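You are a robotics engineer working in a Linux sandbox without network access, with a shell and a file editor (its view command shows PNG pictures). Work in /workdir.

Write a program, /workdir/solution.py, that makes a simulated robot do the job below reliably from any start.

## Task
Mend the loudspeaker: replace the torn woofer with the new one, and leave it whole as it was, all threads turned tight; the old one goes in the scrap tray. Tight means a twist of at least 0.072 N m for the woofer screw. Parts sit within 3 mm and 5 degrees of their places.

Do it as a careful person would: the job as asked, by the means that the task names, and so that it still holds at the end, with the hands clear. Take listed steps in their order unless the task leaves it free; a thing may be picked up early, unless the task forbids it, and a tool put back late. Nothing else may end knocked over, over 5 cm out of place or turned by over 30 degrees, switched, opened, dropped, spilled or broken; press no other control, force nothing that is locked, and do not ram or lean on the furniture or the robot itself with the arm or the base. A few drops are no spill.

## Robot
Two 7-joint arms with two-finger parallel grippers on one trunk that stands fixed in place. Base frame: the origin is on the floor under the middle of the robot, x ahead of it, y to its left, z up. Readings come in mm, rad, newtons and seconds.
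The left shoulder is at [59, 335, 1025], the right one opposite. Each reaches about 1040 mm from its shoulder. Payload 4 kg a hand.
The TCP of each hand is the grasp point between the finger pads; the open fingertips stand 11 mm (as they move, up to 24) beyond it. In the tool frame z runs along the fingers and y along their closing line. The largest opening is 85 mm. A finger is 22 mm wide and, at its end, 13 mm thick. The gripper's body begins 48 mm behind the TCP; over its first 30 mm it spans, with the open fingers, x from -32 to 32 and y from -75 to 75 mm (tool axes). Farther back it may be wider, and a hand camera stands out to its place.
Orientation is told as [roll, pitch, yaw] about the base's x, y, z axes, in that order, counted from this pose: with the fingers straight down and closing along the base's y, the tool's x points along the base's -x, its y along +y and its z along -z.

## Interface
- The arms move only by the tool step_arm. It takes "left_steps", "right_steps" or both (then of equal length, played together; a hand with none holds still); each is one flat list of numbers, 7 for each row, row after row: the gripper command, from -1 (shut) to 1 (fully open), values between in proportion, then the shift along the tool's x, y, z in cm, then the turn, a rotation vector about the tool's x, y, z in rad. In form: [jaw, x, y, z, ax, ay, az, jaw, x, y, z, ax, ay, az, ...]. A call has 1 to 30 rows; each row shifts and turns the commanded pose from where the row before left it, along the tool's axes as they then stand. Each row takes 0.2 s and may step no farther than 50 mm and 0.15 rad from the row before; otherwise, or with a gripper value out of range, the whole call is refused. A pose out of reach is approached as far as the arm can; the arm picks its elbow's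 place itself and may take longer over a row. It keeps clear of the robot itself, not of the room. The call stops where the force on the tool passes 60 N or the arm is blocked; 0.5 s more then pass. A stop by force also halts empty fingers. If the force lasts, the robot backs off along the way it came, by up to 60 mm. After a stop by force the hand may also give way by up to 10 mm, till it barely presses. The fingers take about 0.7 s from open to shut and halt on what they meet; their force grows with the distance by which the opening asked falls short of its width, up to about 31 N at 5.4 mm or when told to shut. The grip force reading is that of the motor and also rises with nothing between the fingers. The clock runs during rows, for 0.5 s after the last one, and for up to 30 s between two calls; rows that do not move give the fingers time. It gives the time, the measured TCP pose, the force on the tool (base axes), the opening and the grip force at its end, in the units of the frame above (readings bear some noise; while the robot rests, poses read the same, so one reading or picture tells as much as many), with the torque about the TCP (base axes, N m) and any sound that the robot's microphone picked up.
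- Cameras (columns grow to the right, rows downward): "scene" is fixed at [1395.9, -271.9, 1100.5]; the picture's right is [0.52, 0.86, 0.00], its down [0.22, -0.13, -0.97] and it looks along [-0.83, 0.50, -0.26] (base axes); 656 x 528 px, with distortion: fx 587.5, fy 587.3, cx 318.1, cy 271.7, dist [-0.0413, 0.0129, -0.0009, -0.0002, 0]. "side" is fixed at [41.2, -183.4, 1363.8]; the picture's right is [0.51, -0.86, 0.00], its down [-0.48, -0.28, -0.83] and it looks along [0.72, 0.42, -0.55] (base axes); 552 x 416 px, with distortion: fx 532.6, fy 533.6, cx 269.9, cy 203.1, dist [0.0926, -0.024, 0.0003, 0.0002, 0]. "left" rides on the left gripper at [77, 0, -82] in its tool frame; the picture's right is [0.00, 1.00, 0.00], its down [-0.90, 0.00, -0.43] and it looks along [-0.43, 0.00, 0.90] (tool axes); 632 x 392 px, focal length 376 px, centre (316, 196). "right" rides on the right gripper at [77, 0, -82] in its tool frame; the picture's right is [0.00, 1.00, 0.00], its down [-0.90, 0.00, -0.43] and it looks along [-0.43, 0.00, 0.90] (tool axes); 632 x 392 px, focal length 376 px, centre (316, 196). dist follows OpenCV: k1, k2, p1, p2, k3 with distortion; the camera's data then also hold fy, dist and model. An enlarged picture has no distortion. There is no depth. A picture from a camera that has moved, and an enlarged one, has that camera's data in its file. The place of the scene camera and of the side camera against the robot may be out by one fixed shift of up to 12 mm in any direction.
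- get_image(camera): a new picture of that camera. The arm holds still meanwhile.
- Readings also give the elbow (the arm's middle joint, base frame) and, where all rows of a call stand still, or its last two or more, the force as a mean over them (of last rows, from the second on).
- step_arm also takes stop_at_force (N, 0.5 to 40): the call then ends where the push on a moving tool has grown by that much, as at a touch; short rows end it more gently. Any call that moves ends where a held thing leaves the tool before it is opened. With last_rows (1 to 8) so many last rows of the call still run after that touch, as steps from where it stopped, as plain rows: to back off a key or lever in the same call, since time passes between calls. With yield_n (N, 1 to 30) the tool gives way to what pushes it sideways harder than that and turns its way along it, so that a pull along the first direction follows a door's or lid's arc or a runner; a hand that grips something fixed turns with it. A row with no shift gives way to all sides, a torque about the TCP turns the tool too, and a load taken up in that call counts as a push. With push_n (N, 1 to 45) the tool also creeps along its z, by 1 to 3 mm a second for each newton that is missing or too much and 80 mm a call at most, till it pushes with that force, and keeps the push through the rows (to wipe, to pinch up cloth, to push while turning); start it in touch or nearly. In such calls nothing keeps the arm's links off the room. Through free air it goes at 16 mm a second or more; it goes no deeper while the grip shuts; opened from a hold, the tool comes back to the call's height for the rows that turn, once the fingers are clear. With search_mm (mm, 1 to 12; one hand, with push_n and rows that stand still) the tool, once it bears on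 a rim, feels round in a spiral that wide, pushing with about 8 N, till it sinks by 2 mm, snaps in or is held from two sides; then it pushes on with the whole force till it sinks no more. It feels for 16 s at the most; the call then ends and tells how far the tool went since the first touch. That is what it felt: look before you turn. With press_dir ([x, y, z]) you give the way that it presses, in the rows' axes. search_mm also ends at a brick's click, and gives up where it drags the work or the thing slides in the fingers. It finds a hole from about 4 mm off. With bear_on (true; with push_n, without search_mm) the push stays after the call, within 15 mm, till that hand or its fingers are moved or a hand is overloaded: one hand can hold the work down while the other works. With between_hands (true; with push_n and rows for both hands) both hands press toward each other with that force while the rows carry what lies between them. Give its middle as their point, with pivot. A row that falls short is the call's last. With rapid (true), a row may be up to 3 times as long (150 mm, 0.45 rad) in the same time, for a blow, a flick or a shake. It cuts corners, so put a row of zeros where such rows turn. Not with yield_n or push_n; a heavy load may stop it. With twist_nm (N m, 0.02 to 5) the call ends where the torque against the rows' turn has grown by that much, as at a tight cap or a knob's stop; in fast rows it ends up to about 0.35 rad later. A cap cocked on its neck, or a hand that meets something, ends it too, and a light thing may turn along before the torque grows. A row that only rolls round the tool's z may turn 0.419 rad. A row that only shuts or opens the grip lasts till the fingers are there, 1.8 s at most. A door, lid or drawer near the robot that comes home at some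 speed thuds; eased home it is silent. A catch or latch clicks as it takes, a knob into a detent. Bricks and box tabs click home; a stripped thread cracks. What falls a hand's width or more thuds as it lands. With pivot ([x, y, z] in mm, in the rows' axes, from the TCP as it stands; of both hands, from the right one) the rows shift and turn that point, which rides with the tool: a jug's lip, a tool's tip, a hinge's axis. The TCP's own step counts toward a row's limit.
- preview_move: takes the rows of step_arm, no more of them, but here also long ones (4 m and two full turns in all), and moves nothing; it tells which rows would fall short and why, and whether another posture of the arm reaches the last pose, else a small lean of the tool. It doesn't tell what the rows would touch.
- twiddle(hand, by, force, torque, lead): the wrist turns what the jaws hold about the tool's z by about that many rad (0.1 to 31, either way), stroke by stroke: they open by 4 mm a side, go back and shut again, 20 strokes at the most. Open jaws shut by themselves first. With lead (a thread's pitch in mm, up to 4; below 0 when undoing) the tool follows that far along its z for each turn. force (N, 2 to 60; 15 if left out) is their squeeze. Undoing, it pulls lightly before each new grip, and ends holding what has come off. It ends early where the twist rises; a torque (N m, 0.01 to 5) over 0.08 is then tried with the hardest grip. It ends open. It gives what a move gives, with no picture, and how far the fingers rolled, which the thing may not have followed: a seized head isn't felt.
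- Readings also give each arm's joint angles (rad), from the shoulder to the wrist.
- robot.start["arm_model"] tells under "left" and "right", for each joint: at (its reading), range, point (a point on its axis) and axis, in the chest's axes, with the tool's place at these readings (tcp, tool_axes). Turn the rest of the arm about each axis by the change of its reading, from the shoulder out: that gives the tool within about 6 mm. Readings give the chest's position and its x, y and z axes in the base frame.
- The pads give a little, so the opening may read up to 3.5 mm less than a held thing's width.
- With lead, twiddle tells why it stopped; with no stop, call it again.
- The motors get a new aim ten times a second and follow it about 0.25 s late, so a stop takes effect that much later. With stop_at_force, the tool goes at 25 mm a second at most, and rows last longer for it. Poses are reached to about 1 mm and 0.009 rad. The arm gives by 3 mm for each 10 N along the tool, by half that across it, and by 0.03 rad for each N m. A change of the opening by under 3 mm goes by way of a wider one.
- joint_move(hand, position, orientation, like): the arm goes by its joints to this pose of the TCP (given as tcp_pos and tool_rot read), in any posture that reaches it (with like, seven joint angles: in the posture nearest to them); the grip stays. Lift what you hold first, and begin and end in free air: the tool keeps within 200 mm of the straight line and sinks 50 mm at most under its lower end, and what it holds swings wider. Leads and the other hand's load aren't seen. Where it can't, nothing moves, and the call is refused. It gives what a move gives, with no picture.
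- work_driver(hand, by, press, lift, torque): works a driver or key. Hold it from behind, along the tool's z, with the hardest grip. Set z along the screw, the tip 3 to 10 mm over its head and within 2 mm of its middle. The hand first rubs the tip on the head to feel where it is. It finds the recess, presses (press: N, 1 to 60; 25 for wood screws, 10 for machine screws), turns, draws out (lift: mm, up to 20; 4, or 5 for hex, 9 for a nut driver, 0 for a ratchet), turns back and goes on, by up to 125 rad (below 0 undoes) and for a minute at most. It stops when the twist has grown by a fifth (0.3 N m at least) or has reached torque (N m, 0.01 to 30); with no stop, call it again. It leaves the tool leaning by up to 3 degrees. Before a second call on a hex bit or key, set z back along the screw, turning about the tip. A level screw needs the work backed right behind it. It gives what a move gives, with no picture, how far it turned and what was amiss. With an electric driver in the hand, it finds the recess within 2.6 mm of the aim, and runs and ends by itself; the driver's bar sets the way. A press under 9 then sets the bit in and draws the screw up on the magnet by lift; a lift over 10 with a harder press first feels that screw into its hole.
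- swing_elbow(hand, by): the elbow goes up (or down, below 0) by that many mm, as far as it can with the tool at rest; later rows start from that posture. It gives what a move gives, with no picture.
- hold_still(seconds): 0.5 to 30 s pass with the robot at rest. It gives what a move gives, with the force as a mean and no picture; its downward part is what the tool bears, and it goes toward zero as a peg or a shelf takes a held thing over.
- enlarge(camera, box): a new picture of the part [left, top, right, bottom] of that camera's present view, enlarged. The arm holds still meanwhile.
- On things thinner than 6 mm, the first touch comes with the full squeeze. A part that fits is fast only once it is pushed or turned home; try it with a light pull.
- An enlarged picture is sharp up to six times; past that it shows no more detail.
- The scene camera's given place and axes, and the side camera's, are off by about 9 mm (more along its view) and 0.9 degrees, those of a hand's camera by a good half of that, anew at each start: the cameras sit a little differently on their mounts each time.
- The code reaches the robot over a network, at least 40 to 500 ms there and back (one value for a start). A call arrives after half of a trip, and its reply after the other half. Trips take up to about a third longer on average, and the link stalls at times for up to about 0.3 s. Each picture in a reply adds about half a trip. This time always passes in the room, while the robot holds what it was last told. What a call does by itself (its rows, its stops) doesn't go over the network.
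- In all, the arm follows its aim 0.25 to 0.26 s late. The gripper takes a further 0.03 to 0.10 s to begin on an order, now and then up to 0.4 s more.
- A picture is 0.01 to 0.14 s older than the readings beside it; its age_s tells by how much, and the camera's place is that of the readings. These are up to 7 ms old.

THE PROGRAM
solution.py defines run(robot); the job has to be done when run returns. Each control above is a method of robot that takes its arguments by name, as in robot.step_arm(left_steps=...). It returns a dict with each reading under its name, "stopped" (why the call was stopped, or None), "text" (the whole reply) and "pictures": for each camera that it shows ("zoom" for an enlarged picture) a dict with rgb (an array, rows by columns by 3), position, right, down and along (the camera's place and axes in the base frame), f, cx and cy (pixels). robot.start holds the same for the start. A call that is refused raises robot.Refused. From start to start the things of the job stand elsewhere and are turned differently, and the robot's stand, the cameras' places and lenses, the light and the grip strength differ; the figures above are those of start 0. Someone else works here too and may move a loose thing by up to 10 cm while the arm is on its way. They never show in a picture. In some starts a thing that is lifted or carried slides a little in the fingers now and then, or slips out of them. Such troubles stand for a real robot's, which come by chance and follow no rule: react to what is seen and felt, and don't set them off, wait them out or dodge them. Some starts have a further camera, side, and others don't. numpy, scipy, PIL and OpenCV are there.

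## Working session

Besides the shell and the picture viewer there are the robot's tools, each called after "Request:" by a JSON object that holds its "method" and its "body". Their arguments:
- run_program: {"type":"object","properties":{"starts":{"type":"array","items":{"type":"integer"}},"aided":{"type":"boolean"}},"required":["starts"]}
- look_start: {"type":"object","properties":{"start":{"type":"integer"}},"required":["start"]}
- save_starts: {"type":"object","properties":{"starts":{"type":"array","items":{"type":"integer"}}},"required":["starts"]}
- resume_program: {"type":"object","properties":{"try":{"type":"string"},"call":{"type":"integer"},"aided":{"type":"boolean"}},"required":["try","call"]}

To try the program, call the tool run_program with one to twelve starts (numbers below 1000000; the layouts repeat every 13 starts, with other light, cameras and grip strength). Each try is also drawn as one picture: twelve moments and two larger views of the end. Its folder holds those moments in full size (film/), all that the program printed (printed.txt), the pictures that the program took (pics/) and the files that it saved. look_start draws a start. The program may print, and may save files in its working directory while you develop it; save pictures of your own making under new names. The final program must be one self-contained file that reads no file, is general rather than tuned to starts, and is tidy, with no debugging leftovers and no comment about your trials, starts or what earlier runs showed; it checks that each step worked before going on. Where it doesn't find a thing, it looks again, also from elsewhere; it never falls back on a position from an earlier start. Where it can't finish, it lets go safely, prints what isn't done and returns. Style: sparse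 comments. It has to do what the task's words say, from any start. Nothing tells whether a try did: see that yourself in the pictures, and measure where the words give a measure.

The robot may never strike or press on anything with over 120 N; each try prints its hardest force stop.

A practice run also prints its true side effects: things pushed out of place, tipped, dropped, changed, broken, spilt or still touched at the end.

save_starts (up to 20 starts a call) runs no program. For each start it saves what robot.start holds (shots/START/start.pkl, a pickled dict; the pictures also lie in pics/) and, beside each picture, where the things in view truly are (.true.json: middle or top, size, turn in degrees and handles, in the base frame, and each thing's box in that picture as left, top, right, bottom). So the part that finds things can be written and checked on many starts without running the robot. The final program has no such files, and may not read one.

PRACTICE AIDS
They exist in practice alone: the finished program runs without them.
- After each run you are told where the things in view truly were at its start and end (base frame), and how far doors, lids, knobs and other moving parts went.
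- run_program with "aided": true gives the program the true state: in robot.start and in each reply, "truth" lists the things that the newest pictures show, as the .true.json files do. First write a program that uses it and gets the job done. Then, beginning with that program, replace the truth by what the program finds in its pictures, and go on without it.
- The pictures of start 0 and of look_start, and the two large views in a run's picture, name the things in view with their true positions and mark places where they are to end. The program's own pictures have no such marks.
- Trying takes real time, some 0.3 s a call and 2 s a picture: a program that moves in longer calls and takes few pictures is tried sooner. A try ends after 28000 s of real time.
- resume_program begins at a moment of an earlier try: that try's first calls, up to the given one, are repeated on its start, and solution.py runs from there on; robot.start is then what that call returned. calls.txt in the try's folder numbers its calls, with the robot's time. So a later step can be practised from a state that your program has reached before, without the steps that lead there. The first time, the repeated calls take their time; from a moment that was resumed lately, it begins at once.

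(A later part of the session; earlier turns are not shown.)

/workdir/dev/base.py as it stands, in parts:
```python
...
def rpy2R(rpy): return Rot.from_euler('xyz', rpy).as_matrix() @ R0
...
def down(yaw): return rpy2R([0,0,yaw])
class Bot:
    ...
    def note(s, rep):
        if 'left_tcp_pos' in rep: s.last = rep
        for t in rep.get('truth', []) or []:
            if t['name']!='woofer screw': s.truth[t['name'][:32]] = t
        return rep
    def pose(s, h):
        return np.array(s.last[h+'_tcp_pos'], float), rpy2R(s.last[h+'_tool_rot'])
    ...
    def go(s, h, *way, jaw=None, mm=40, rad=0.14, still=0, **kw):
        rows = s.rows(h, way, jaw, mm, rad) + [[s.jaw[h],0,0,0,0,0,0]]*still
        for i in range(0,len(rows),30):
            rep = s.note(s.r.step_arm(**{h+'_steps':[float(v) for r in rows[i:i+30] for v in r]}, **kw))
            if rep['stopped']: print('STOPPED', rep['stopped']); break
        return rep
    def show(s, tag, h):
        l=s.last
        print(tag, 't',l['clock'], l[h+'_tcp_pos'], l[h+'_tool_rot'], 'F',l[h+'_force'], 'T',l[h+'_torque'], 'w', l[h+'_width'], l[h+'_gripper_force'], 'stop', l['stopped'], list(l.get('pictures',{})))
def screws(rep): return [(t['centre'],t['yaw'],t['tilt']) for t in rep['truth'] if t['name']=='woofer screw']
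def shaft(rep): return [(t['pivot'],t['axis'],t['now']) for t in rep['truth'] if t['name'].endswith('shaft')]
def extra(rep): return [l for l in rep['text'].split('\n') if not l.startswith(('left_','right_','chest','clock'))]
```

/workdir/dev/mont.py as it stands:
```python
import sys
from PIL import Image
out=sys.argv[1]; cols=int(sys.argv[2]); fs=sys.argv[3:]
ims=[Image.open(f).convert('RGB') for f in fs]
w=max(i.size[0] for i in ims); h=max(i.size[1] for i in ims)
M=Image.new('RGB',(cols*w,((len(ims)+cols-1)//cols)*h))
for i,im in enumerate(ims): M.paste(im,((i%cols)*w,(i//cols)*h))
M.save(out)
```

View /workdir/view/a.png

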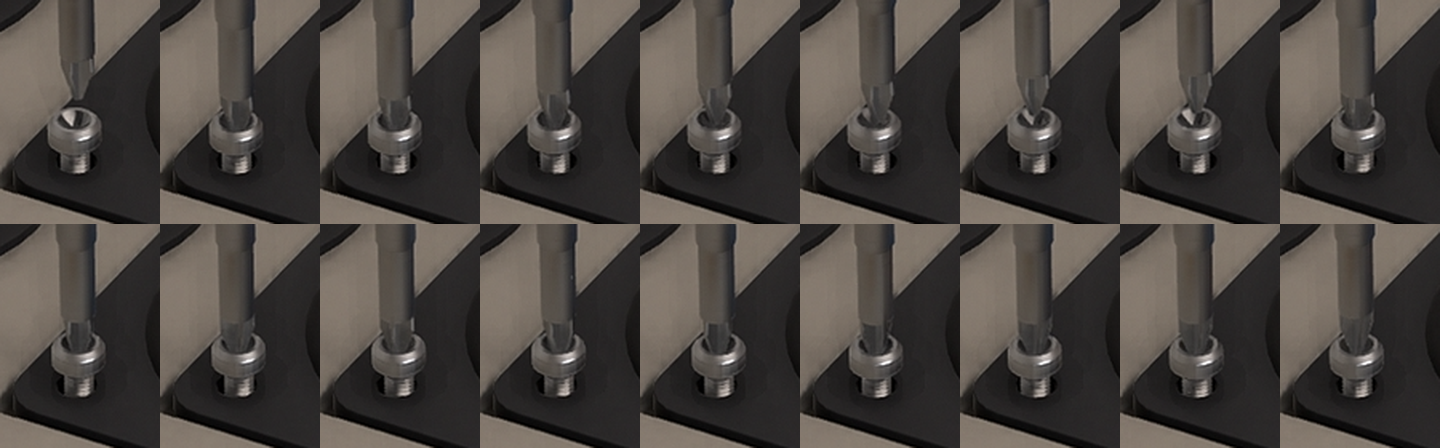

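```bash
cd /workdir; cat > dev/reach.py <<'E'
import numpy as np, pickle, json, glob, sys
sys.path.insert(0,'dev')
from base import *
def hand(yaw,tilt): return rpy2R([0,-tilt,yaw])
def srs(p,R,S=np.array([60,335.4,1024.8])):
    """list of (swivel, j2, j4, j6, j7) for an ideal arm"""
    W=p-309.5*R[:,2]; v=W-S; d=np.linalg.norm(v); a,b=420.8,314.3
    if d>a+b: return d,[]
    j4=np.pi-np.arccos((a*a+b*b-d*d)/(2*a*b)) if d>a-b else 9
    u=v/d; e1=np.array([0,0,1.])-u*u[2]; e1/=np.linalg.norm(e1); e2=np.cross(u,e1)
    x=(a*a-b*b+d*d)/(2*d); r=np.sqrt(max(a*a-x*x,0)); out=[]
    for sw in np.radians(np.arange(-40,41,10)):
        E=S+x*u+r*(np.cos(sw)*e1+np.sin(sw)*e2); f=(W-E)/b
        j6=np.arccos(f@R[:,2]); ax=np.cross(f,R[:,2]); ax/=np.linalg.norm(ax)
        j7=np.arctan2(ax@R[:,0],-ax@R[:,1])
        out.append((round(np.degrees(sw)),round(j4,2),round(j6,2),round(j7,2)))
    return d,out
if __name__=='__main__':
    print(srs(np.array([445.7,310.8,1102.1]),hand(0,0)))
    print(srs(np.array([661.6,160.3,1099.5]),hand(0,0)))
    for s in range(13):
        seen={}
        for f in sorted(glob.glob(f'shots/{s}/pics/*.true.json')):
            for t in json.load(open(f))['things']: seen[t['name']]=t
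        w=np.array(seen['torn woofer']['centre']); y=np.radians(seen['torn woofer']['yaw']); Q=Rot.from_euler('z',y).as_matrix()
        sc=[w+Q@[39*i,39*j,0] for i in (-1,1) for j in (-1,1)]
        tr=np.array(seen['scrap tray'].get('top')); d=np.array(seen['electric cross screwdriver']['centre']); dy=np.radians(seen['electric cross screwdriver']['yaw'])
        line=f'{s:2d} drv'
        for th in (15,22,28): line+=' %d'%max(srs(np.array([c[0],c[1],890+185]),hand(0.0,np.radians(th)))[0] for c in sc)
        line+=' fing'
        for th in (0,8,15): line+=' %d'%max(srs(np.array([c[0],c[1],915]),hand(0.0,np.radians(th)))[0] for c in sc)
        line+=' tray'
        for th in (20,25,30): line+=' %d'%srs(np.array([tr[0]-15,tr[1]+10,860]),hand(-0.1,np.radians(th)))[0]
        line+=' grasp'
        for k in (0,1): 
            D,o=srs(np.array([d[0],d[1],930]),hand(dy+k*np.pi/2,np.radians(22))); line+=' %d %s'%(D,o[4][1:] if o else o)
        print(line)
E
python3 dev/reach.py | sed 's/np.float64//g'
cat > dev/e3.py <<'E'
def run(robot):
    b=Bot(robot); b.jaw['left']=-1
    b.note(robot.step_arm(left_steps=[-1,0,0,0,0,0,0]))
    def look(tag,h='right'):
        b.show(tag,h)
        r=b.note(robot.enlarge(camera='scene', box=[230,215,340,303])); print('   ',screws(r))
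    b.go('left', ([600,250,1130],None),([430,380,1130],None))
    Q=rpy2R([0,-0.3,0.75])
    b.go('right', ([520,100,1020],Q),([627,182,940],Q), jaw=-0.4, still=3); look('over')
    robot.get_image(camera='right')
    def to(p,Q,mm=5):
        for i in range(2): b.go('right',(p,Q),mm=mm,still=1)
    c=np.array([627,182,877.])
    p=c-Q[:,2]*20
    to(p+[0,0,10],Q); to(p,Q,3); look('around')
    robot.get_image(camera='right')
    b.go('right',jaw=-1,still=5); look('shut')
    robot.get_image(camera='right')
    for i in range(3):
        p,R=b.pose('right'); b.go('right',(p+[0,0,4],None),mm=1,still=3); look('up')
    p,R=b.pose('right'); b.go('right',(p+[0,0,20],None),mm=5,still=3); look('up')
    robot.enlarge(camera='right',box=[236,180,396,280])
E
cat dev/base.py dev/e3.py > solution.py
```

```text
((546.7941934585626), [(-40, (1.48), (1.61), (-2.56)), (-30, (1.48), (1.56), (-2.68)), (-20, (1.48), (1.52), (-2.81)), (-10, (1.48), (1.49), (-2.94)), (0, (1.48), (1.48), (-3.08)), (10, (1.48), (1.49), (3.07)), (20, (1.48), (1.52), (2.94)), (30, (1.48), (1.56), (2.81)), (40, (1.48), (1.61), (2.69))])
((734.9776935390626), [(-40, (0.04), (2.1), (-2.84)), (-30, (0.04), (2.1), (-2.85)), (-20, (0.04), (2.1), (-2.85)), (-10, (0.04), (2.1), (-2.85)), (0, (0.04), (2.1), (-2.86)), (10, (0.04), (2.1), (-2.86)), (20, (0.04), (2.1), (-2.87)), (30, (0.04), (2.1), (-2.87)), (40, (0.04), (2.1), (-2.87))])
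 0 drv 704 669 639 fing 715 675 640 tray 740 714 689 grasp 317 ((2.29), (0.38), (3.1)) 430 ((1.92), (1.03), (-1.02))
 1 drv 714 682 654 fing 721 684 651 tray 726 701 677 grasp 290 ((2.38), (0.49), (-2.1)) 426 ((1.93), (1.14), (-0.7))
 2 drv 725 693 666 fing 732 695 663 tray 726 701 677 grasp 361 ((2.15), (0.82), (-1.3)) 485 ((1.72), (1.31), (-0.28))
 3 drv 730 696 666 fing 742 703 668 tray 754 729 704 grasp 363 ((2.14), (0.61), (-1.85)) 510 ((1.63), (1.29), (-0.61))
 4 drv 730 699 672 fing 735 699 668 tray 748 723 700 grasp 325 ((2.27), (0.51), (-2.1)) 467 ((1.79), (1.19), (-0.71))
 5 drv 728 699 675 fing 727 694 666 tray 730 706 684 grasp 286 ((2.39), (0.45), (-2.29)) 418 ((1.96), (1.11), (-0.75))
 6 drv 723 691 663 fing 730 693 661 tray 726 701 677 grasp 296 ((2.36), (0.38), (-2.9)) 416 ((1.97), (1.05), (-0.93))
 7 drv 697 665 637 fing 703 665 632 tray 708 682 658 grasp 276 ((2.43), (0.38), (-3.03)) 389 ((2.06), (1.01), (-0.93))
 8 drv 714 682 655 fing 719 683 650 tray 726 701 677 grasp 338 ((2.23), (0.7), (-1.56)) 475 ((1.76), (1.27), (-0.46))
 9 drv 664 629 599 fing 671 631 596 tray 693 667 641 grasp 286 ((2.39), (0.49), (-2.12)) 421 ((1.95), (1.13), (-0.7))
10 drv 752 721 694 fing 760 724 692 tray 748 723 700 grasp 309 ((2.32), (0.4), (-2.66)) 437 ((1.89), (1.09), (-0.88))
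11 drv 748 716 689 fing 756 720 688 tray 726 701 677 grasp 382 ((2.08), (0.82), (-1.36)) 510 ((1.63), (1.35), (-0.31))
12 drv 668 633 603 fing 676 636 601 tray 693 667 641 grasp 283 ((2.4), (0.54), (-1.93)) 418 ((1.96), (1.15), (-0.63))
```

Request:
{"method": "resume_program", "body": {"try": "003_start0", "call": 17, "aided": true}}

```text
start 0: the program ran to its end; ended at 122 s after 23 calls; force stops 0; side effects: woofer screw2 is still touched; speaker tools power is still touched; picture: runs/007_start0/film.png
truly, at the start (base frame, mm): spare loudspeaker middle [666.0, 184.0, 806.0], turned 2.0 degrees; new woofer middle [462.0, 99.0, 773.0], turned -99.0 degrees; woofer screw middle [630.0, 104.0, 867.0], turned 2.0 degrees; woofer screw middle [627.0, 182.0, 867.0], turned 2.0 degrees; woofer screw middle [708.0, 106.0, 867.0], turned 2.0 degrees; woofer screw middle [705.0, 184.0, 867.0], turned 2.0 degrees; torn woofer middle [667.0, 144.0, 853.0], turned 2.0 degrees; scrap tray top [885.0, 125.0, 744.0], turned 0.0 degrees; electric cross screwdriver middle [426.0, 289.0, 899.0], turned -8.0 degrees; cross screwdriver middle [509.0, 276.0, 841.0], turned -8.0 degrees; way bar (green end pushed in: it drives in; red: o middle [427.0, 293.0, 848.0], slid to -5.0 (shut -5.0, open 5.0); electric cross screwdriver shaft middle [426.0, 288.0, 795.0], turned to -0.0 degrees (shut 0.0, open 360.0); tool block middle [468.0, 282.0, 775.0], turned -8.0 degrees
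truly, at the end (base frame, mm): spare loudspeaker middle [666.0, 184.0, 806.0], turned 2.0 degrees; new woofer middle [462.0, 99.0, 773.0], turned -99.0 degrees; woofer screw middle [630.0, 104.0, 867.0], turned 2.0 degrees; woofer screw middle [627.0, 181.0, 904.0], turned 31.0 degrees; woofer screw middle [708.0, 106.0, 867.0], turned 2.0 degrees; woofer screw middle [705.0, 184.0, 867.0], turned 2.0 degrees; torn woofer middle [667.0, 144.0, 853.0], turned 1.0 degrees; scrap tray top [885.0, 125.0, 744.0], turned 0.0 degrees; electric cross screwdriver middle [430.0, 379.0, 1098.0], turned -8.0 degrees; way bar (green end pushed in: it drives in; red: o middle [431.0, 384.0, 1047.0], slid to -5.0 (shut -5.0, open 5.0); electric cross screwdriver shaft middle [431.0, 379.0, 994.0], turned to 11892.9 degrees (shut 0.0, open 360.0); cross screwdriver middle [507.0, 275.0, 841.0], turned -7.0 degrees; tool block middle [467.0, 281.0, 775.0], turned -7.0 degrees; screw stand middle [831.0, 318.0, 746.0], turned 5.0 degrees; scrap tray middle [885.0, 125.0, 755.0], turned 0.0 degrees; leaflet middle [777.0, 476.0, 873.0], turned 5.0 degrees
truly, parts that move: way bar (green end pushed in: it drives in; red: o slides from -5 (shut) to 5 (open) mm: -5 at the start, -5 to -5 on the way, -5 at the end; electric cross screwdriver shaft turns from 0 (shut) to 360 (open) degrees: -0 at the start, -0 to 11892.9 on the way, 11892.9 at the end
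over t 104.0 [627.1, 180.8, 940.1] [-0.002, -0.298, 0.749] F [0.0, 0.6, -0.4] T [0.01, 0.02, 0.02] w 25.8 0.0 stop None []
    [([630.0, 104.0, 867.0], 2.0, 0), ([627.0, 182.0, 872.0], 9.0, 0), ([708.0, 106.0, 867.0], 2.0, 0), ([705.0, 184.0, 867.0], 2.0, 0)]
around t 110.3 [621.9, 177.5, 897.0] [0.005, -0.302, 0.754] F [-1.6, -1.1, 3.4] T [-0.05, -0.03, -0.06] w 25.8 0.4 stop None []
    [([630.0, 104.0, 867.0], 2.0, 0), ([627.0, 182.0, 872.0], 9.0, 0), ([708.0, 106.0, 867.0], 2.0, 0), ([705.0, 184.0, 867.0], 2.0, 0)]
shut t 112.8 [623.1, 178.0, 897.5] [0.004, -0.304, 0.754] F [0.3, -1.0, 4.0] T [-0.05, 0.0, 0.01] w 8.6 30.7 stop None []
    [([630.0, 104.0, 867.0], 2.0, 0), ([627.0, 182.0, 873.0], 31.0, 1), ([708.0, 106.0, 867.0], 2.0, 0), ([705.0, 184.0, 867.0], 2.0, 0)]
up t 115.2 [622.1, 178.5, 900.3] [0.005, -0.302, 0.754] F [1.0, 0.6, -0.8] T [0.02, 0.01, -0.03] w 8.6 31.2 stop None []
    [([630.0, 104.0, 867.0], 2.0, 0), ([626.0, 182.0, 875.0], 31.0, 1), ([708.0, 106.0, 867.0], 2.0, 0), ([705.0, 184.0, 867.0], 2.0, 0)]
up t 117.5 [622.3, 178.2, 904.6] [0.005, -0.302, 0.754] F [-0.1, 0.0, -0.5] T [-0.02, 0.0, 0.0] w 8.6 30.7 stop None []
    [([630.0, 104.0, 867.0], 2.0, 0), ([626.0, 182.0, 880.0], 31.0, 1), ([708.0, 106.0, 867.0], 2.0, 0), ([705.0, 184.0, 867.0], 2.0, 0)]
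up t 119.7 [622.9, 178.1, 908.6] [0.005, -0.302, 0.754] F [0.8, 0.0, 0.2] T [0.01, -0.03, -0.01] w 8.6 31.1 stop None []
    [([630.0, 104.0, 867.0], 2.0, 0), ([627.0, 182.0, 884.0], 31.0, 1), ([708.0, 106.0, 867.0], 2.0, 0), ([705.0, 184.0, 867.0], 2.0, 0)]
up t 122.0 [622.7, 177.6, 929.0] [0.005, -0.302, 0.754] F [1.0, 0.7, -0.1] T [-0.04, 0.0, -0.05] w 8.6 30.8 stop None []
    [([630.0, 104.0, 867.0], 2.0, 0), ([627.0, 181.0, 904.0], 31.0, 1), ([708.0, 106.0, 867.0], 2.0, 0), ([705.0, 184.0, 867.0], 2.0, 0)]
```

```bash
cd /workdir; cat runs/007_start0/printed.txt; P=runs/007_start0/pics; ls $P/*.png | tail -12;  python3 dev/mont.py view/a.png 3 $(ls $P/*.png | tail -11 | sed -n '1p;3p;4p;5p;6p;11p')
```

```text
over t 104.0 [627.1, 180.8, 940.1] [-0.002, -0.298, 0.749] F [0.0, 0.6, -0.4] T [0.01, 0.02, 0.02] w 25.8 0.0 stop None []
    [([630.0, 104.0, 867.0], 2.0, 0), ([627.0, 182.0, 872.0], 9.0, 0), ([708.0, 106.0, 867.0], 2.0, 0), ([705.0, 184.0, 867.0], 2.0, 0)]
around t 110.3 [621.9, 177.5, 897.0] [0.005, -0.302, 0.754] F [-1.6, -1.1, 3.4] T [-0.05, -0.03, -0.06] w 25.8 0.4 stop None []
    [([630.0, 104.0, 867.0], 2.0, 0), ([627.0, 182.0, 872.0], 9.0, 0), ([708.0, 106.0, 867.0], 2.0, 0), ([705.0, 184.0, 867.0], 2.0, 0)]
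shut t 112.8 [623.1, 178.0, 897.5] [0.004, -0.304, 0.754] F [0.3, -1.0, 4.0] T [-0.05, 0.0, 0.01] w 8.6 30.7 stop None []
    [([630.0, 104.0, 867.0], 2.0, 0), ([627.0, 182.0, 873.0], 31.0, 1), ([708.0, 106.0, 867.0], 2.0, 0), ([705.0, 184.0, 867.0], 2.0, 0)]
up t 115.2 [622.1, 178.5, 900.3] [0.005, -0.302, 0.754] F [1.0, 0.6, -0.8] T [0.02, 0.01, -0.03] w 8.6 31.2 stop None []
    [([630.0, 104.0, 867.0], 2.0, 0), ([626.0, 182.0, 875.0], 31.0, 1), ([708.0, 106.0, 867.0], 2.0, 0), ([705.0, 184.0, 867.0], 2.0, 0)]
up t 117.5 [622.3, 178.2, 904.6] [0.005, -0.302, 0.754] F [-0.1, 0.0, -0.5] T [-0.02, 0.0, 0.0] w 8.6 30.7 stop None []
    [([630.0, 104.0, 867.0], 2.0, 0), ([626.0, 182.0, 880.0], 31.0, 1), ([708.0, 106.0, 867.0], 2.0, 0), ([705.0, 184.0, 867.0], 2.0, 0)]
up t 119.7 [622.9, 178.1, 908.6] [0.005, -0.302, 0.754] F [0.8, 0.0, 0.2] T [0.01, -0.03, -0.01] w 8.6 31.1 stop None []
    [([630.0, 104.0, 867.0], 2.0, 0), ([627.0, 182.0, 884.0], 31.0, 1), ([708.0, 106.0, 867.0], 2.0, 0), ([705.0, 184.0, 867.0], 2.0, 0)]
up t 122.0 [622.7, 177.6, 929.0] [0.005, -0.302, 0.754] F [1.0, 0.7, -0.1] T [-0.04, 0.0, -0.05] w 8.6 30.8 stop None []
    [([630.0, 104.0, 867.0], 2.0, 0), ([627.0, 181.0, 904.0], 31.0, 1), ([708.0, 106.0, 867.0], 2.0, 0), ([705.0, 184.0, 867.0], 2.0, 0)]
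runs/007_start0/pics/022_zoom.png
runs/007_start0/pics/027_zoom.png
runs/007_start0/pics/028_right.png
runs/007_start0/pics/034_zoom.png
runs/007_start0/pics/035_right.png
runs/007_start0/pics/037_zoom.png
runs/007_start0/pics/038_right.png
runs/007_start0/pics/040_zoom.png
runs/007_start0/pics/043_zoom.png
runs/007_start0/pics/045_zoom.png
runs/007_start0/pics/047_zoom.png
runs/007_start0/pics/048_zoom.png
```

View /workdir/view/a.png

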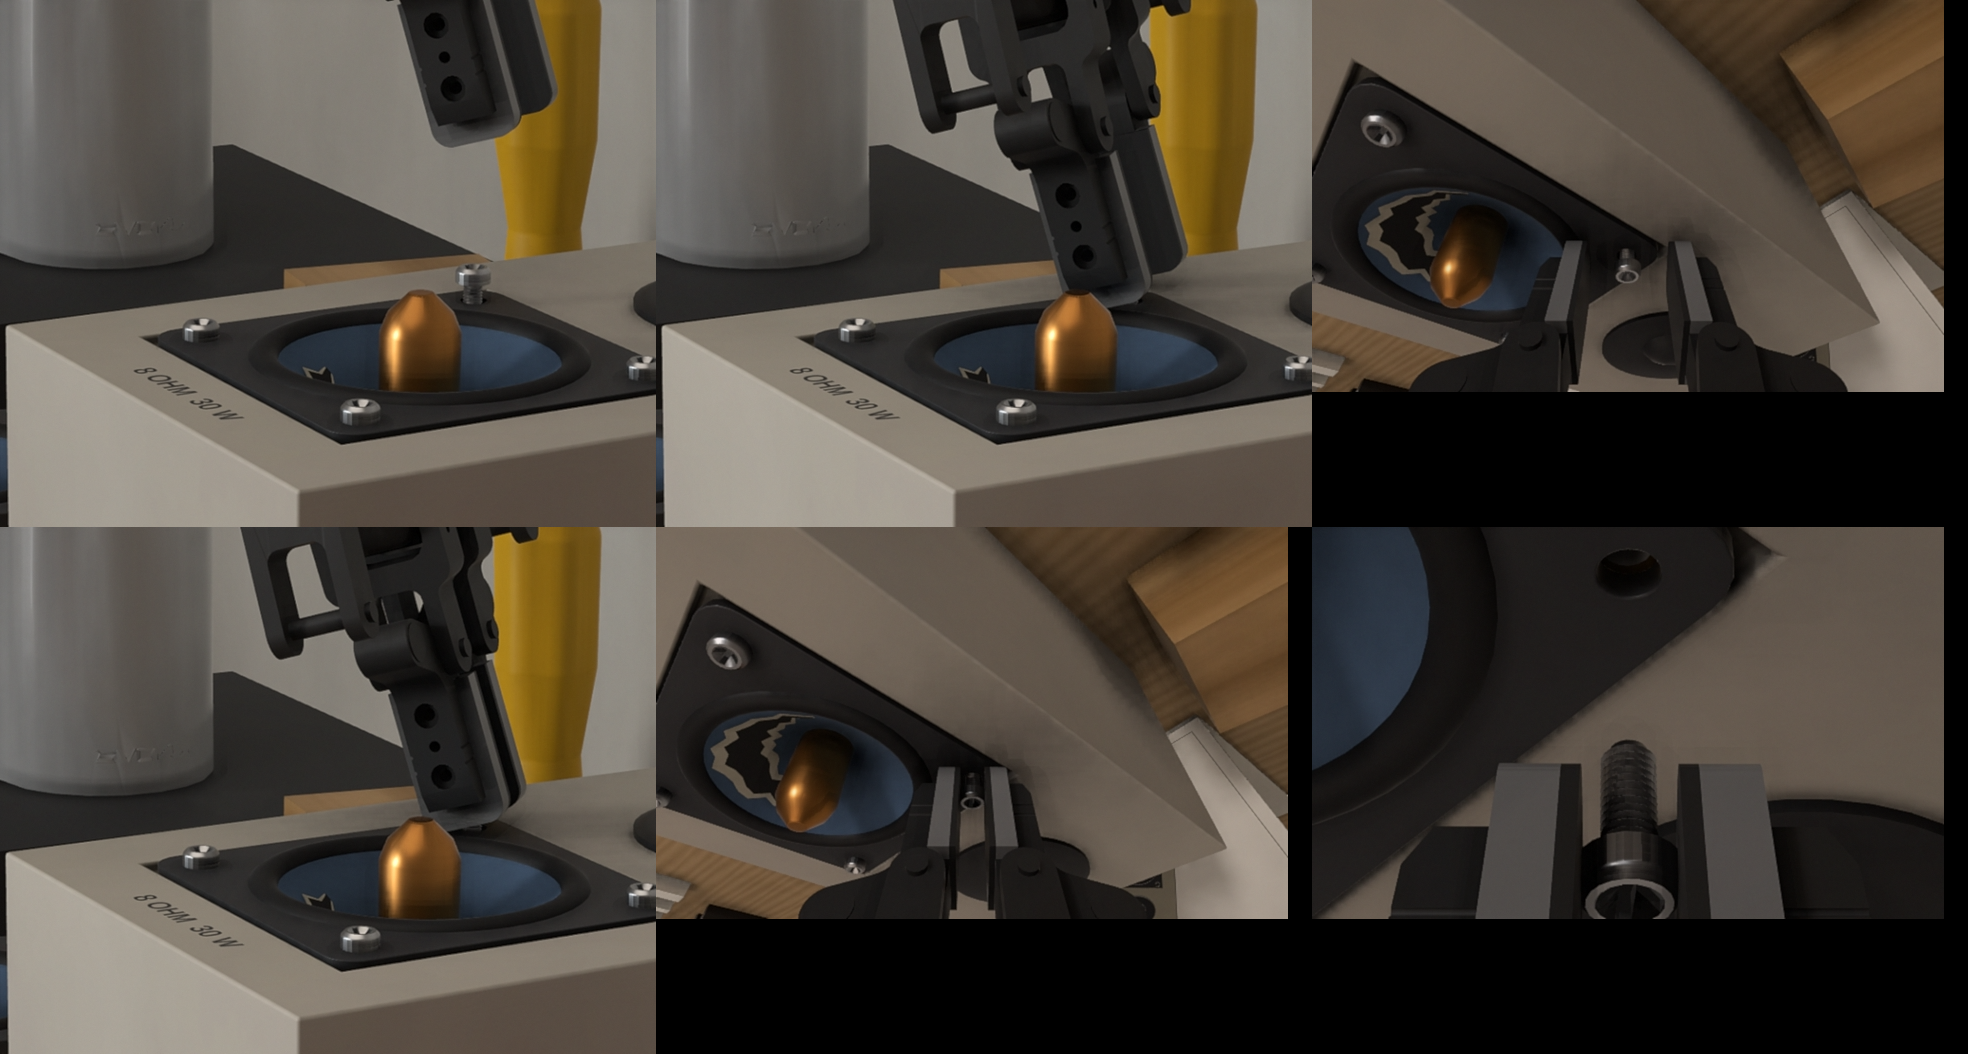

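```bash
cd /workdir; cat >> dev/base.py <<'E'
def hand(yaw,tilt): return rpy2R([0,-tilt,yaw])
def settle(b,h,p,R,tip=np.zeros(3),n=4,tol=0.3,verbose=False):
    for i in range(n):
        q,Q=b.pose(h); e=(p+R@tip)-(q+Q@tip); a=Rot.from_matrix(R@Q.T).as_rotvec()
        if verbose: print('    err',e.round(2),a.round(4))
        if np.linalg.norm(e)<tol and np.linalg.norm(a)<0.006: break
        b.go(h,(p,R),mm=5,still=1)
def lookat(cam,target,up=(0,0,1)):
    """tool pose whose camera stands at cam and looks at target"""
    a=np.array(target,float)-cam; a/=np.linalg.norm(a); r=np.cross(a,up); r/=np.linalg.norm(r); d=np.cross(a,r)
    C=np.array([[0,1,0],[-0.9026,0,-0.4305],[-0.4305,0,0.9026]]).T
    R=np.column_stack([r,d,a])@C.T
    u,_,v=np.linalg.svd(R); R=u@v
    return np.array(cam)-R@[77,0,-82],R
def project(pic,P):
    v=np.array(P,float)-pic['position']; z=v@pic['along']
    return np.array([pic['cx']+pic['f']*(v@pic['right'])/z, pic['cy']+pic['f']*(v@pic['down'])/z])
def zoom(b,h,P,mm):
    p,R=b.pose(h); pic=dict(position=p+R@[77,0,-82],right=R@[0,1,0],down=R@[-0.9026,0,-0.4305],along=R@[-0.4305,0,0.9026],f=376,cx=316,cy=196)
    u,v=project(pic,P); r=max(33,mm*376/((np.array(P)-pic['position'])@pic['along']))
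    r=min(r,196); u=np.clip(u,r,632-r); v=np.clip(v,r,392-r)
    return b.note(b.r.enlarge(camera=h,box=[int(u-r),int(v-r),int(u+r),int(v+r)]))
E
cat > dev/e4.py <<'E'
def run(robot):
    b=Bot(robot); T=b.truth
    S=[np.array(s[0]) for s in screws(robot.start)]
    d=np.array(T['electric cross screwdriver']['centre']); yaw=np.radians(T['electric cross screwdriver']['yaw'])
    th=np.radians(25); Q=hand(yaw,th); g=np.array([d[0],d[1]+0.5,928])
    r=b.go('left', (g+[0,0,90],Q), jaw=0.6); b.show('above','left'); print(b.last['left_joint angles'],extra(r))
    r=b.go('left', (g,Q), mm=15, still=1); settle(b,'left',g,Q,verbose=True); print(b.last['left_joint angles'],extra(r))
    robot.get_image(camera='left')
    b.go('left', jaw=-1, still=5); b.show('gripped','left')
    robot.get_image(camera='left')
    p,R=b.pose('left'); tip=R.T@(np.array(T['electric cross screwdriver shaft']['pivot'])-p)
    b.go('left', (p+[0,0,80],None),(p+[0,0,170],None), mm=15, still=3); b.show('lifted','left')
    Q=hand(0.1,th)
    c=np.array([520,60,950.])
    b.go('left', (c-Q@tip,Q), still=2)
    r=b.note(robot.get_image(camera='side')); print(shaft(r)); p,R=b.pose('left'); print(tip, R.T@(shaft(r)[0][0]-p))
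    robot.get_image(camera='left')
    bar=c+[0,0,102]
    for cam in ([520,-140,1075],[380,-100,1060]):
        p,R=lookat(np.array(cam,float),bar)
        r=b.go('right',(p-[0,60,0],R),(p,R),still=2); b.show('cam','right'); print(extra(r))
        robot.get_image(camera='right'); zoom(b,'right',bar,30)
    b.go('right',([400,-250,1100],down(0)))
    for s in S:
        t=s+[0,0,12]
        r=b.go('left',(t+[0,0,15]-Q@tip,Q),(t-Q@tip,Q),mm=25,still=1); print(extra(r),b.last['left_joint angles'])
        settle(b,'left',t-Q@tip,Q,tip,verbose=True)
        r=zoom(b,'left',t,20); print(shaft(r))
        for k in range(3):
            r=b.go('left',still=20,push_n=14,press_dir=list(Q.T@[0,0,-1])); b.show('push','left')
            p,R=b.pose('left'); print('   tip',(p+R@tip).round(1),extra(r))
        r=zoom(b,'left',t,20); print(shaft(r),screws(r))
        p,R=b.pose('left'); b.go('left',(p+[0,0,30],R),mm=10,still=1)
    robot.get_image(camera='left')
E
cat dev/base.py dev/e4.py > solution.py
```

```text
(no output)
```

Request:
{"method": "run_program", "body": {"starts": [0], "aided": true}}

```text
start 0: the program ran to its end; ended at 119 s after 61 calls; force stops 0; side effects: speaker tools power is still touched; picture: runs/008_start0/film.png
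truly, at the start (base frame, mm): spare loudspeaker middle [666.0, 184.0, 806.0], turned 2.0 degrees; new woofer middle [462.0, 99.0, 773.0], turned -99.0 degrees; woofer screw middle [630.0, 104.0, 867.0], turned 2.0 degrees; woofer screw middle [627.0, 182.0, 867.0], turned 2.0 degrees; woofer screw middle [708.0, 106.0, 867.0], turned 2.0 degrees; woofer screw middle [705.0, 184.0, 867.0], turned 2.0 degrees; torn woofer middle [667.0, 144.0, 853.0], turned 2.0 degrees; scrap tray top [885.0, 125.0, 744.0], turned 0.0 degrees; electric cross screwdriver middle [426.0, 289.0, 899.0], turned -8.0 degrees; cross screwdriver middle [509.0, 276.0, 841.0], turned -8.0 degrees; way bar (green end pushed in: it drives in; red: o middle [427.0, 293.0, 848.0], slid to -5.0 (shut -5.0, open 5.0); electric cross screwdriver shaft middle [426.0, 288.0, 795.0], turned to -0.0 degrees (shut 0.0, open 360.0); tool block middle [468.0, 282.0, 775.0], turned -8.0 degrees
truly, at the end (base frame, mm): spare loudspeaker middle [666.0, 184.0, 806.0], turned 2.0 degrees; new woofer middle [462.0, 99.0, 773.0], turned -99.0 degrees; woofer screw middle [630.0, 104.0, 867.0], turned 2.0 degrees; woofer screw middle [627.0, 182.0, 867.0], turned 74.0 degrees; woofer screw middle [708.0, 106.0, 867.0], turned 2.0 degrees; woofer screw middle [705.0, 184.0, 872.0], turned 113.0 degrees; torn woofer middle [667.0, 144.0, 853.0], turned 2.0 degrees; scrap tray top [885.0, 125.0, 744.0], turned 0.0 degrees; electric cross screwdriver middle [706.0, 187.0, 1050.0], turned 7.0 degrees; way bar (green end pushed in: it drives in; red: o middle [705.0, 191.0, 999.0], slid to -5.0 (shut -5.0, open 5.0); electric cross screwdriver shaft middle [705.0, 185.0, 946.0], turned to 35930.7 degrees (shut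 0.0, open 360.0); cross screwdriver middle [508.0, 277.0, 841.0], turned -8.0 degrees; screw stand middle [831.0, 318.0, 746.0], turned 5.0 degrees; scrap tray middle [885.0, 125.0, 755.0], turned 0.0 degrees; leaflet middle [777.0, 476.0, 873.0], turned 5.0 degrees; tool block middle [467.0, 282.0, 775.0], turned -8.0 degrees
truly, parts that move: way bar (green end pushed in: it drives in; red: o slides from -5 (shut) to 5 (open) mm: -5 at the start, -5 to -5 on the way, -5 at the end; electric cross screwdriver shaft turns from 0 (shut) to 360 (open) degrees: -0 at the start, -0.1 to 35930.7 on the way, 35930.7 at the end
, 867.0], 2.0, 0)]
["left joints allow a turn about the tool's z of: [0.175, -6.283]"] [-2.443, -0.726, -2.403, 0.965, -0.367, 1.166, 2.913]
    err [-1.65  0.78  1.3 ] [-0.0002  0.0017  0.002 ]
    err [ 0.15 -0.82 -0.6 ] [-0.0002  0.0017  0.002 ]
    err [-0.17  0.69  0.8 ] [-0.0001  0.0007  0.002 ]
    err [ 1.65  0.21 -0.49] [-0.0022 -0.0056 -0.0043]
[([711.0, 106.0, 877.0], [-0.01, 0.02, 1.0], 17908.1)]
push t 87.6 [708.9, 111.6, 1055.1] [0.008, -0.457, 0.101] F [0.0, 2.4, 11.3] T [0.46, -0.07, 0.02] w 48.2 26.4 stop None []
   tip [713.5 110.8 873. ] ["left joints allow a turn about the tool's z of: [0.349, -6.283]"]
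push t 92.2 [708.9, 111.6, 1055.1] [0.008, -0.457, 0.101] F [0.0, 1.9, 10.1] T [0.45, -0.04, 0.04] w 48.2 26.8 stop None []
   tip [713.5 110.8 873. ] ["left joints allow a turn about the tool's z of: [0.349, -6.283]"]
push t 96.8 [708.6, 111.6, 1055.1] [0.008, -0.457, 0.101] F [0.6, 3.1, 10.9] T [0.43, -0.03, 0.01] w 48.2 26.8 stop None []
   tip [713.2 110.8 873. ] ["left joints allow a turn about the tool's z of: [0.349, -6.283]"]
[([717.0, 112.0, 871.0], [-0.03, 0.0, 1.0], 26403.6)] [([630.0, 104.0, 867.0], 2.0, 0), ([627.0, 182.0, 867.0], 74.0, 0), ([708.0, 106.0, 867.0], 2.0, 0), ([705.0, 184.0, 867.0], 2.0, 0)]
["left joints allow a turn about the tool's z of: [0.175, -6.283]"] [-2.531, -0.644, -2.412, 1.11, -0.38, 1.091, 3.061]
    err [-0.54  0.74 -0.11] [ 0.0018 -0.0001 -0.0022]
    err [-0.41  0.95  0.59] [ 0.0018 -0.0002  0.0068]
    err [0.58 0.43 0.8 ] [ 0.0001 -0.0013 -0.003 ]
    err [0.28 0.03 0.1 ] [ 0.0001 -0.0013 -0.003 ]
[([708.0, 184.0, 877.0], [-0.01, 0.01, 1.0], 26774.7)]
push t 108.3 [703.4, 187.1, 1063.7] [0.009, -0.431, 0.096] F [-3.1, -0.3, 12.3] T [0.03, 0.67, -0.02] w 48.2 26.9 stop None []
   tip [703.2 186.  881.6] ["left joints allow a turn about the tool's z of: [0.175, -6.283]"]
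push t 112.9 [705.6, 186.1, 1063.6] [-0.009, -0.445, 0.103] F [0.1, -0.6, 10.2] T [-0.03, -0.03, -0.01] w 48.2 26.6 stop None []
   tip [708.3 182.3 881.5] ["left joints allow a turn about the tool's z of: [0.175, -6.283]"]
push t 117.5 [704.8, 185.6, 1063.5] [-0.01, -0.441, 0.103] F [-0.2, -1.3, 10.8] T [-0.29, -0.07, -0.02] w 48.2 26.7 stop None []
   tip [706.8 181.5 881.4] ["left joints allow a turn about the tool's z of: [0.175, -6.283]"]
[([707.0, 185.0, 879.0], [0.0, 0.02, 1.0], 35482.0)] [([630.0, 104.0, 867.0], 2.0, 0), ([627.0, 182.0, 867.0], 74.0, 0), ([708.0, 106.0, 867.0], 2.0, 0), ([705.0, 184.0, 872.0], 30.0, 5)]
```

```bash
cd /workdir; cat runs/008_start0/printed.txt | cut -c1-330; P=runs/008_start0/pics; ls $P/*.png | xargs -n1 basename | tr '\n' ' '
```

```text
above t 2.6 [425.5, 289.4, 1018.0] [0.005, -0.438, -0.147] F [-0.2, 0.0, -0.6] T [0.0, -0.04, 0.0] w 68.3 0.0 stop None []
[-1.761, 0.201, -1.99, 2.128, 0.339, 0.681, 2.871] ["left joints allow a turn about the tool's z of: [1.222, -6.283]"]
    err [-0.1 -0.3  0. ] [ 0.004  -0.0039 -0.0065]
    err [ 0.1 -0.2  0.1] [-0.0036  0.0002  0.0037]
[-0.949, 0.227, -1.182, 2.323, 0.686, 0.363, 2.506] ["left joints allow a turn about the tool's z of: [1.222, -6.283]"]
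gripped t 8.1 [426.1, 289.6, 928.1] [0.0, -0.434, -0.145] F [-0.1, 0.4, 0.6] T [0.0, 0.02, -0.01] w 50.6 27.1 stop None []
lifted t 11.9 [425.7, 289.3, 1097.0] [0.002, -0.434, -0.145] F [0.2, -0.8, -4.2] T [-0.04, 0.01, 0.01] w 50.6 26.9 stop None []
[([521.0, 61.0, 951.0], [-0.01, 0.01, 1.0], -0.1)]
[ 76.32258032  -2.5871646  165.33405672] [ 76.71491704  -2.3068559  164.82420914]
cam t 19.7 [520.0, -37.2, 1028.7] [-3.141, 1.242, 1.571] F [0.2, 0.0, -0.4] T [-0.02, -0.02, 0.02] w 85.1 0.0 stop None []
["right joints allow a turn about the tool's z of: [5.76, -1.745]"]
cam t 26.9 [448.3, -21.1, 1021.8] [-3.138, 1.164, 0.854] F [-0.1, 0.3, 0.4] T [-0.01, 0.0, -0.02] w 85.1 0.1 stop None []
["right joints allow a turn about the tool's z of: [4.712, -2.094]"]
["left joints allow a turn about the tool's z of: [0.524, -6.283]"] [-2.152, -0.625, -2.131, 1.267, -0.447, 1.082, 2.969]
    err [-1.07  1.25 -1.41] [ 0.0014  0.0038 -0.0072]
    err [ 1.02 -1.19  0.01] [-0.0033 -0.0037  0.0023]
    err [0.05 0.42 0.49] [0.0006 0.0027 0.0004]
    err [ 0.05  0.42 -0.31] [0.0006 0.0027 0.0004]
[([625.0, 102.0, 876.0], [0.04, 0.03, 1.0], -0.1)]
push t 44.0 [632.3, 108.3, 1055.3] [-0.004, -0.455, 0.103] F [1.7, 2.2, 10.4] T [0.25, -0.36, 0.0] w 48.2 26.9 stop None []
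   tip [636.7 105.5 873.3] ["left joints allow a turn about the tool's z of: [0.524, -6.283]"]
push t 48.6 [632.2, 108.5, 1055.3] [0.0, -0.456, 0.101] F [1.5, 1.7, 11.5] T [0.29, -0.34, -0.03] w 48.2 26.7 stop None []
   tip [636.7 106.4 873.3] ["left joints allow a turn about the tool's z of: [0.524, -6.283]"]
push t 53.2 [632.5, 108.4, 1055.2] [0.0, -0.454, 0.101] F [1.0, 2.1, 10.1] T [0.3, -0.32, 0.03] w 48.2 27.5 stop None []
   tip [636.7 106.2 873.1] ["left joints allow a turn about the tool's z of: [0.524, -6.283]"]
[([638.0, 105.0, 871.0], [-0.02, 0.02, 1.0], 8661.2)] [([630.0, 104.0, 867.0], 2.0, 0), ([627.0, 182.0, 867.0], 2.0, 0), ([708.0, 106.0, 867.0], 2.0, 0), ([705.0, 184.0, 867.0], 2.0, 0)]
["left joints allow a turn about the tool's z of: [0.349, -6.283]"] [-2.334, -0.487, -2.32, 1.403, -0.309, 0.97, 3.04]
    err [-0.55 -1.38  1.51] [-0.0027 -0.0006  0.0007]
    err [-0.72  0.88 -0.61] [0.0004 0.0047 0.0004]
    err [ 0.74 -0.66  0.21] [-0.0026 -0.0016  0.0007]
    err [0.09 0.55 0.29] [ 0.0046 -0.0009 -0.0049]
[([631.0, 181.0, 878.0], [-0.01, 0.02, 1.0], 9032.6)]
push t 65.7 [628.4, 186.6, 1055.2] [0.009, -0.455, 0.096] F [0.7, 2.9, 9.7] T [0.4, -0.12, 0.01] w 48.2 27.3 stop None []
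   tip [632.6 185.9 873.1] ["left joints allow a turn about the tool's z of: [0.349, -6.283]"]
push t 70.3 [628.0, 186.2, 1055.2] [0.01, -0.457, 0.096] F [1.1, 2.2, 10.6] T [0.39, -0.12, -0.04] w 48.2 27.3 stop None []
   tip [632.5 185.7 873.1] ["left joints allow a turn about the tool's z of: [0.349, -6.283]"]
push t 74.9 [628.2, 186.6, 1055.3] [0.009, -0.455, 0.098] F [0.3, 1.8, 9.8] T [0.4, -0.13, -0.01] w 48.2 26.9 stop None []
   tip [632.4 185.9 873.2] ["left joints allow a turn about the tool's z of: [0.349, -6.283]"]
[([635.0, 186.0, 871.0], [-0.02, 0.01, 1.0], 17568.6)] [([630.0, 104.0, 867.0], 2.0, 0), ([627.0, 182.0, 867.0], 74.0, 0), ([708.0, 106.0, 867.0], 2.0, 0), ([705.0, 184.0, 867.0], 2.0, 0)]
["left joints allow a turn about the tool's z of: [0.175, -6.283]"] [-2.443, -0.726, -2.403, 0.965, -0.367, 1.166, 2.913]
    err [-1.65  0.78  1.3 ] [-0.0002  0.0017  0.002 ]
    err [ 0.15 -0.82 -0.6 ] [-0.0002  0.0017  0.002 ]
    err [-0.17  0.69  0.8 ] [-0.0001  0.0007  0.002 ]
    err [ 1.65  0.21 -0.49] [-0.0022 -0.0056 -0.0043]
[([711.0, 106.0, 877.0], [-0.01, 0.02, 1.0], 17908.1)]
push t 87.6 [708.9, 111.6, 1055.1] [0.008, -0.457, 0.101] F [0.0, 2.4, 11.3] T [0.46, -0.07, 0.02] w 48.2 26.4 stop None []
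   tip [713.5 110.8 873. ] ["left joints allow a turn about the tool's z of: [0.349, -6.283]"]
push t 92.2 [708.9, 111.6, 1055.1] [0.008, -0.457, 0.101] F [0.0, 1.9, 10.1] T [0.45, -0.04, 0.04] w 48.2 26.8 stop None []
   tip [713.5 110.8 873. ] ["left joints allow a turn about the tool's z of: [0.349, -6.283]"]
push t 96.8 [708.6, 111.6, 1055.1] [0.008, -0.457, 0.101] F [0.6, 3.1, 10.9] T [0.43, -0.03, 0.01] w 48.2 26.8 stop None []
   tip [713.2 110.8 873. ] ["left joints allow a turn about the tool's z of: [0.349, -6.283]"]
[([717.0, 112.0, 871.0], [-0.03, 0.0, 1.0], 26403.6)] [([630.0, 104.0, 867.0], 2.0, 0), ([627.0, 182.0, 867.0], 74.0, 0), ([708.0, 106.0, 867.0], 2.0, 0), ([705.0, 184.0, 867.0], 2.0, 0)]
["left joints allow a turn about the tool's z of: [0.175, -6.283]"] [-2.531, -0.644, -2.412, 1.11, -0.38, 1.091, 3.061]
    err [-0.54  0.74 -0.11] [ 0.0018 -0.0001 -0.0022]
    err [-0.41  0.95  0.59] [ 0.0018 -0.0002  0.0068]
    err [0.58 0.43 0.8 ] [ 0.0001 -0.0013 -0.003 ]
    err [0.28 0.03 0.1 ] [ 0.0001 -0.0013 -0.003 ]
[([708.0, 184.0, 877.0], [-0.01, 0.01, 1.0], 26774.7)]
push t 108.3 [703.4, 187.1, 1063.7] [0.009, -0.431, 0.096] F [-3.1, -0.3, 12.3] T [0.03, 0.67, -0.02] w 48.2 26.9 stop None []
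   tip [703.2 186.  881.6] ["left joints allow a turn about the tool's z of: [0.175, -6.283]"]
push t 112.9 [705.6, 186.1, 1063.6] [-0.009, -0.445, 0.103] F [0.1, -0.6, 10.2] T [-0.03, -0.03, -0.01] w 48.2 26.6 stop None []
   tip [708.3 182.3 881.5] ["left joints allow a turn about the tool's z of: [0.175, -6.283]"]
push t 117.5 [704.8, 185.6, 1063.5] [-0.01, -0.441, 0.103] F [-0.2, -1.3, 10.8] T [-0.29, -0.07, -0.02] w 48.2 26.7 stop None []
   tip [706.8 181.5 881.4] ["left joints allow a turn about the tool's z of: [0.175, -6.283]"]
[([707.0, 185.0, 879.0], [0.0, 0.02, 1.0], 35482.0)] [([630.0, 104.0, 867.0], 2.0, 0), ([627.0, 182.0, 867.0], 74.0, 0), ([708.0, 106.0, 867.0], 2.0, 0), ([705.0, 184.0, 872.0], 30.0, 5)]
000_left.png 000_right.png 000_scene.png 000_side.png 005_left.png 007_left.png 011_side.png 012_left.png 015_right.png 016_zoom.png 019_right.png 020_zoom.png 029_zoom.png 035_zoom.png 043_zoom.png 049_zoom.png 057_zoom.png 063_zoom.png 070_zoom.png 076_zoom.png 078_left.png 
```

```bash
cd /workdir; P=runs/008_start0/pics; python3 dev/mont.py view/a.png 3 $P/007_left.png $P/012_left.png $P/078_left.png $P/015_right.png $P/016_zoom.png $P/020_zoom.png $P/019_right.png $P/029_zoom.png $P/076_zoom.png
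```

```text
(no output)
```

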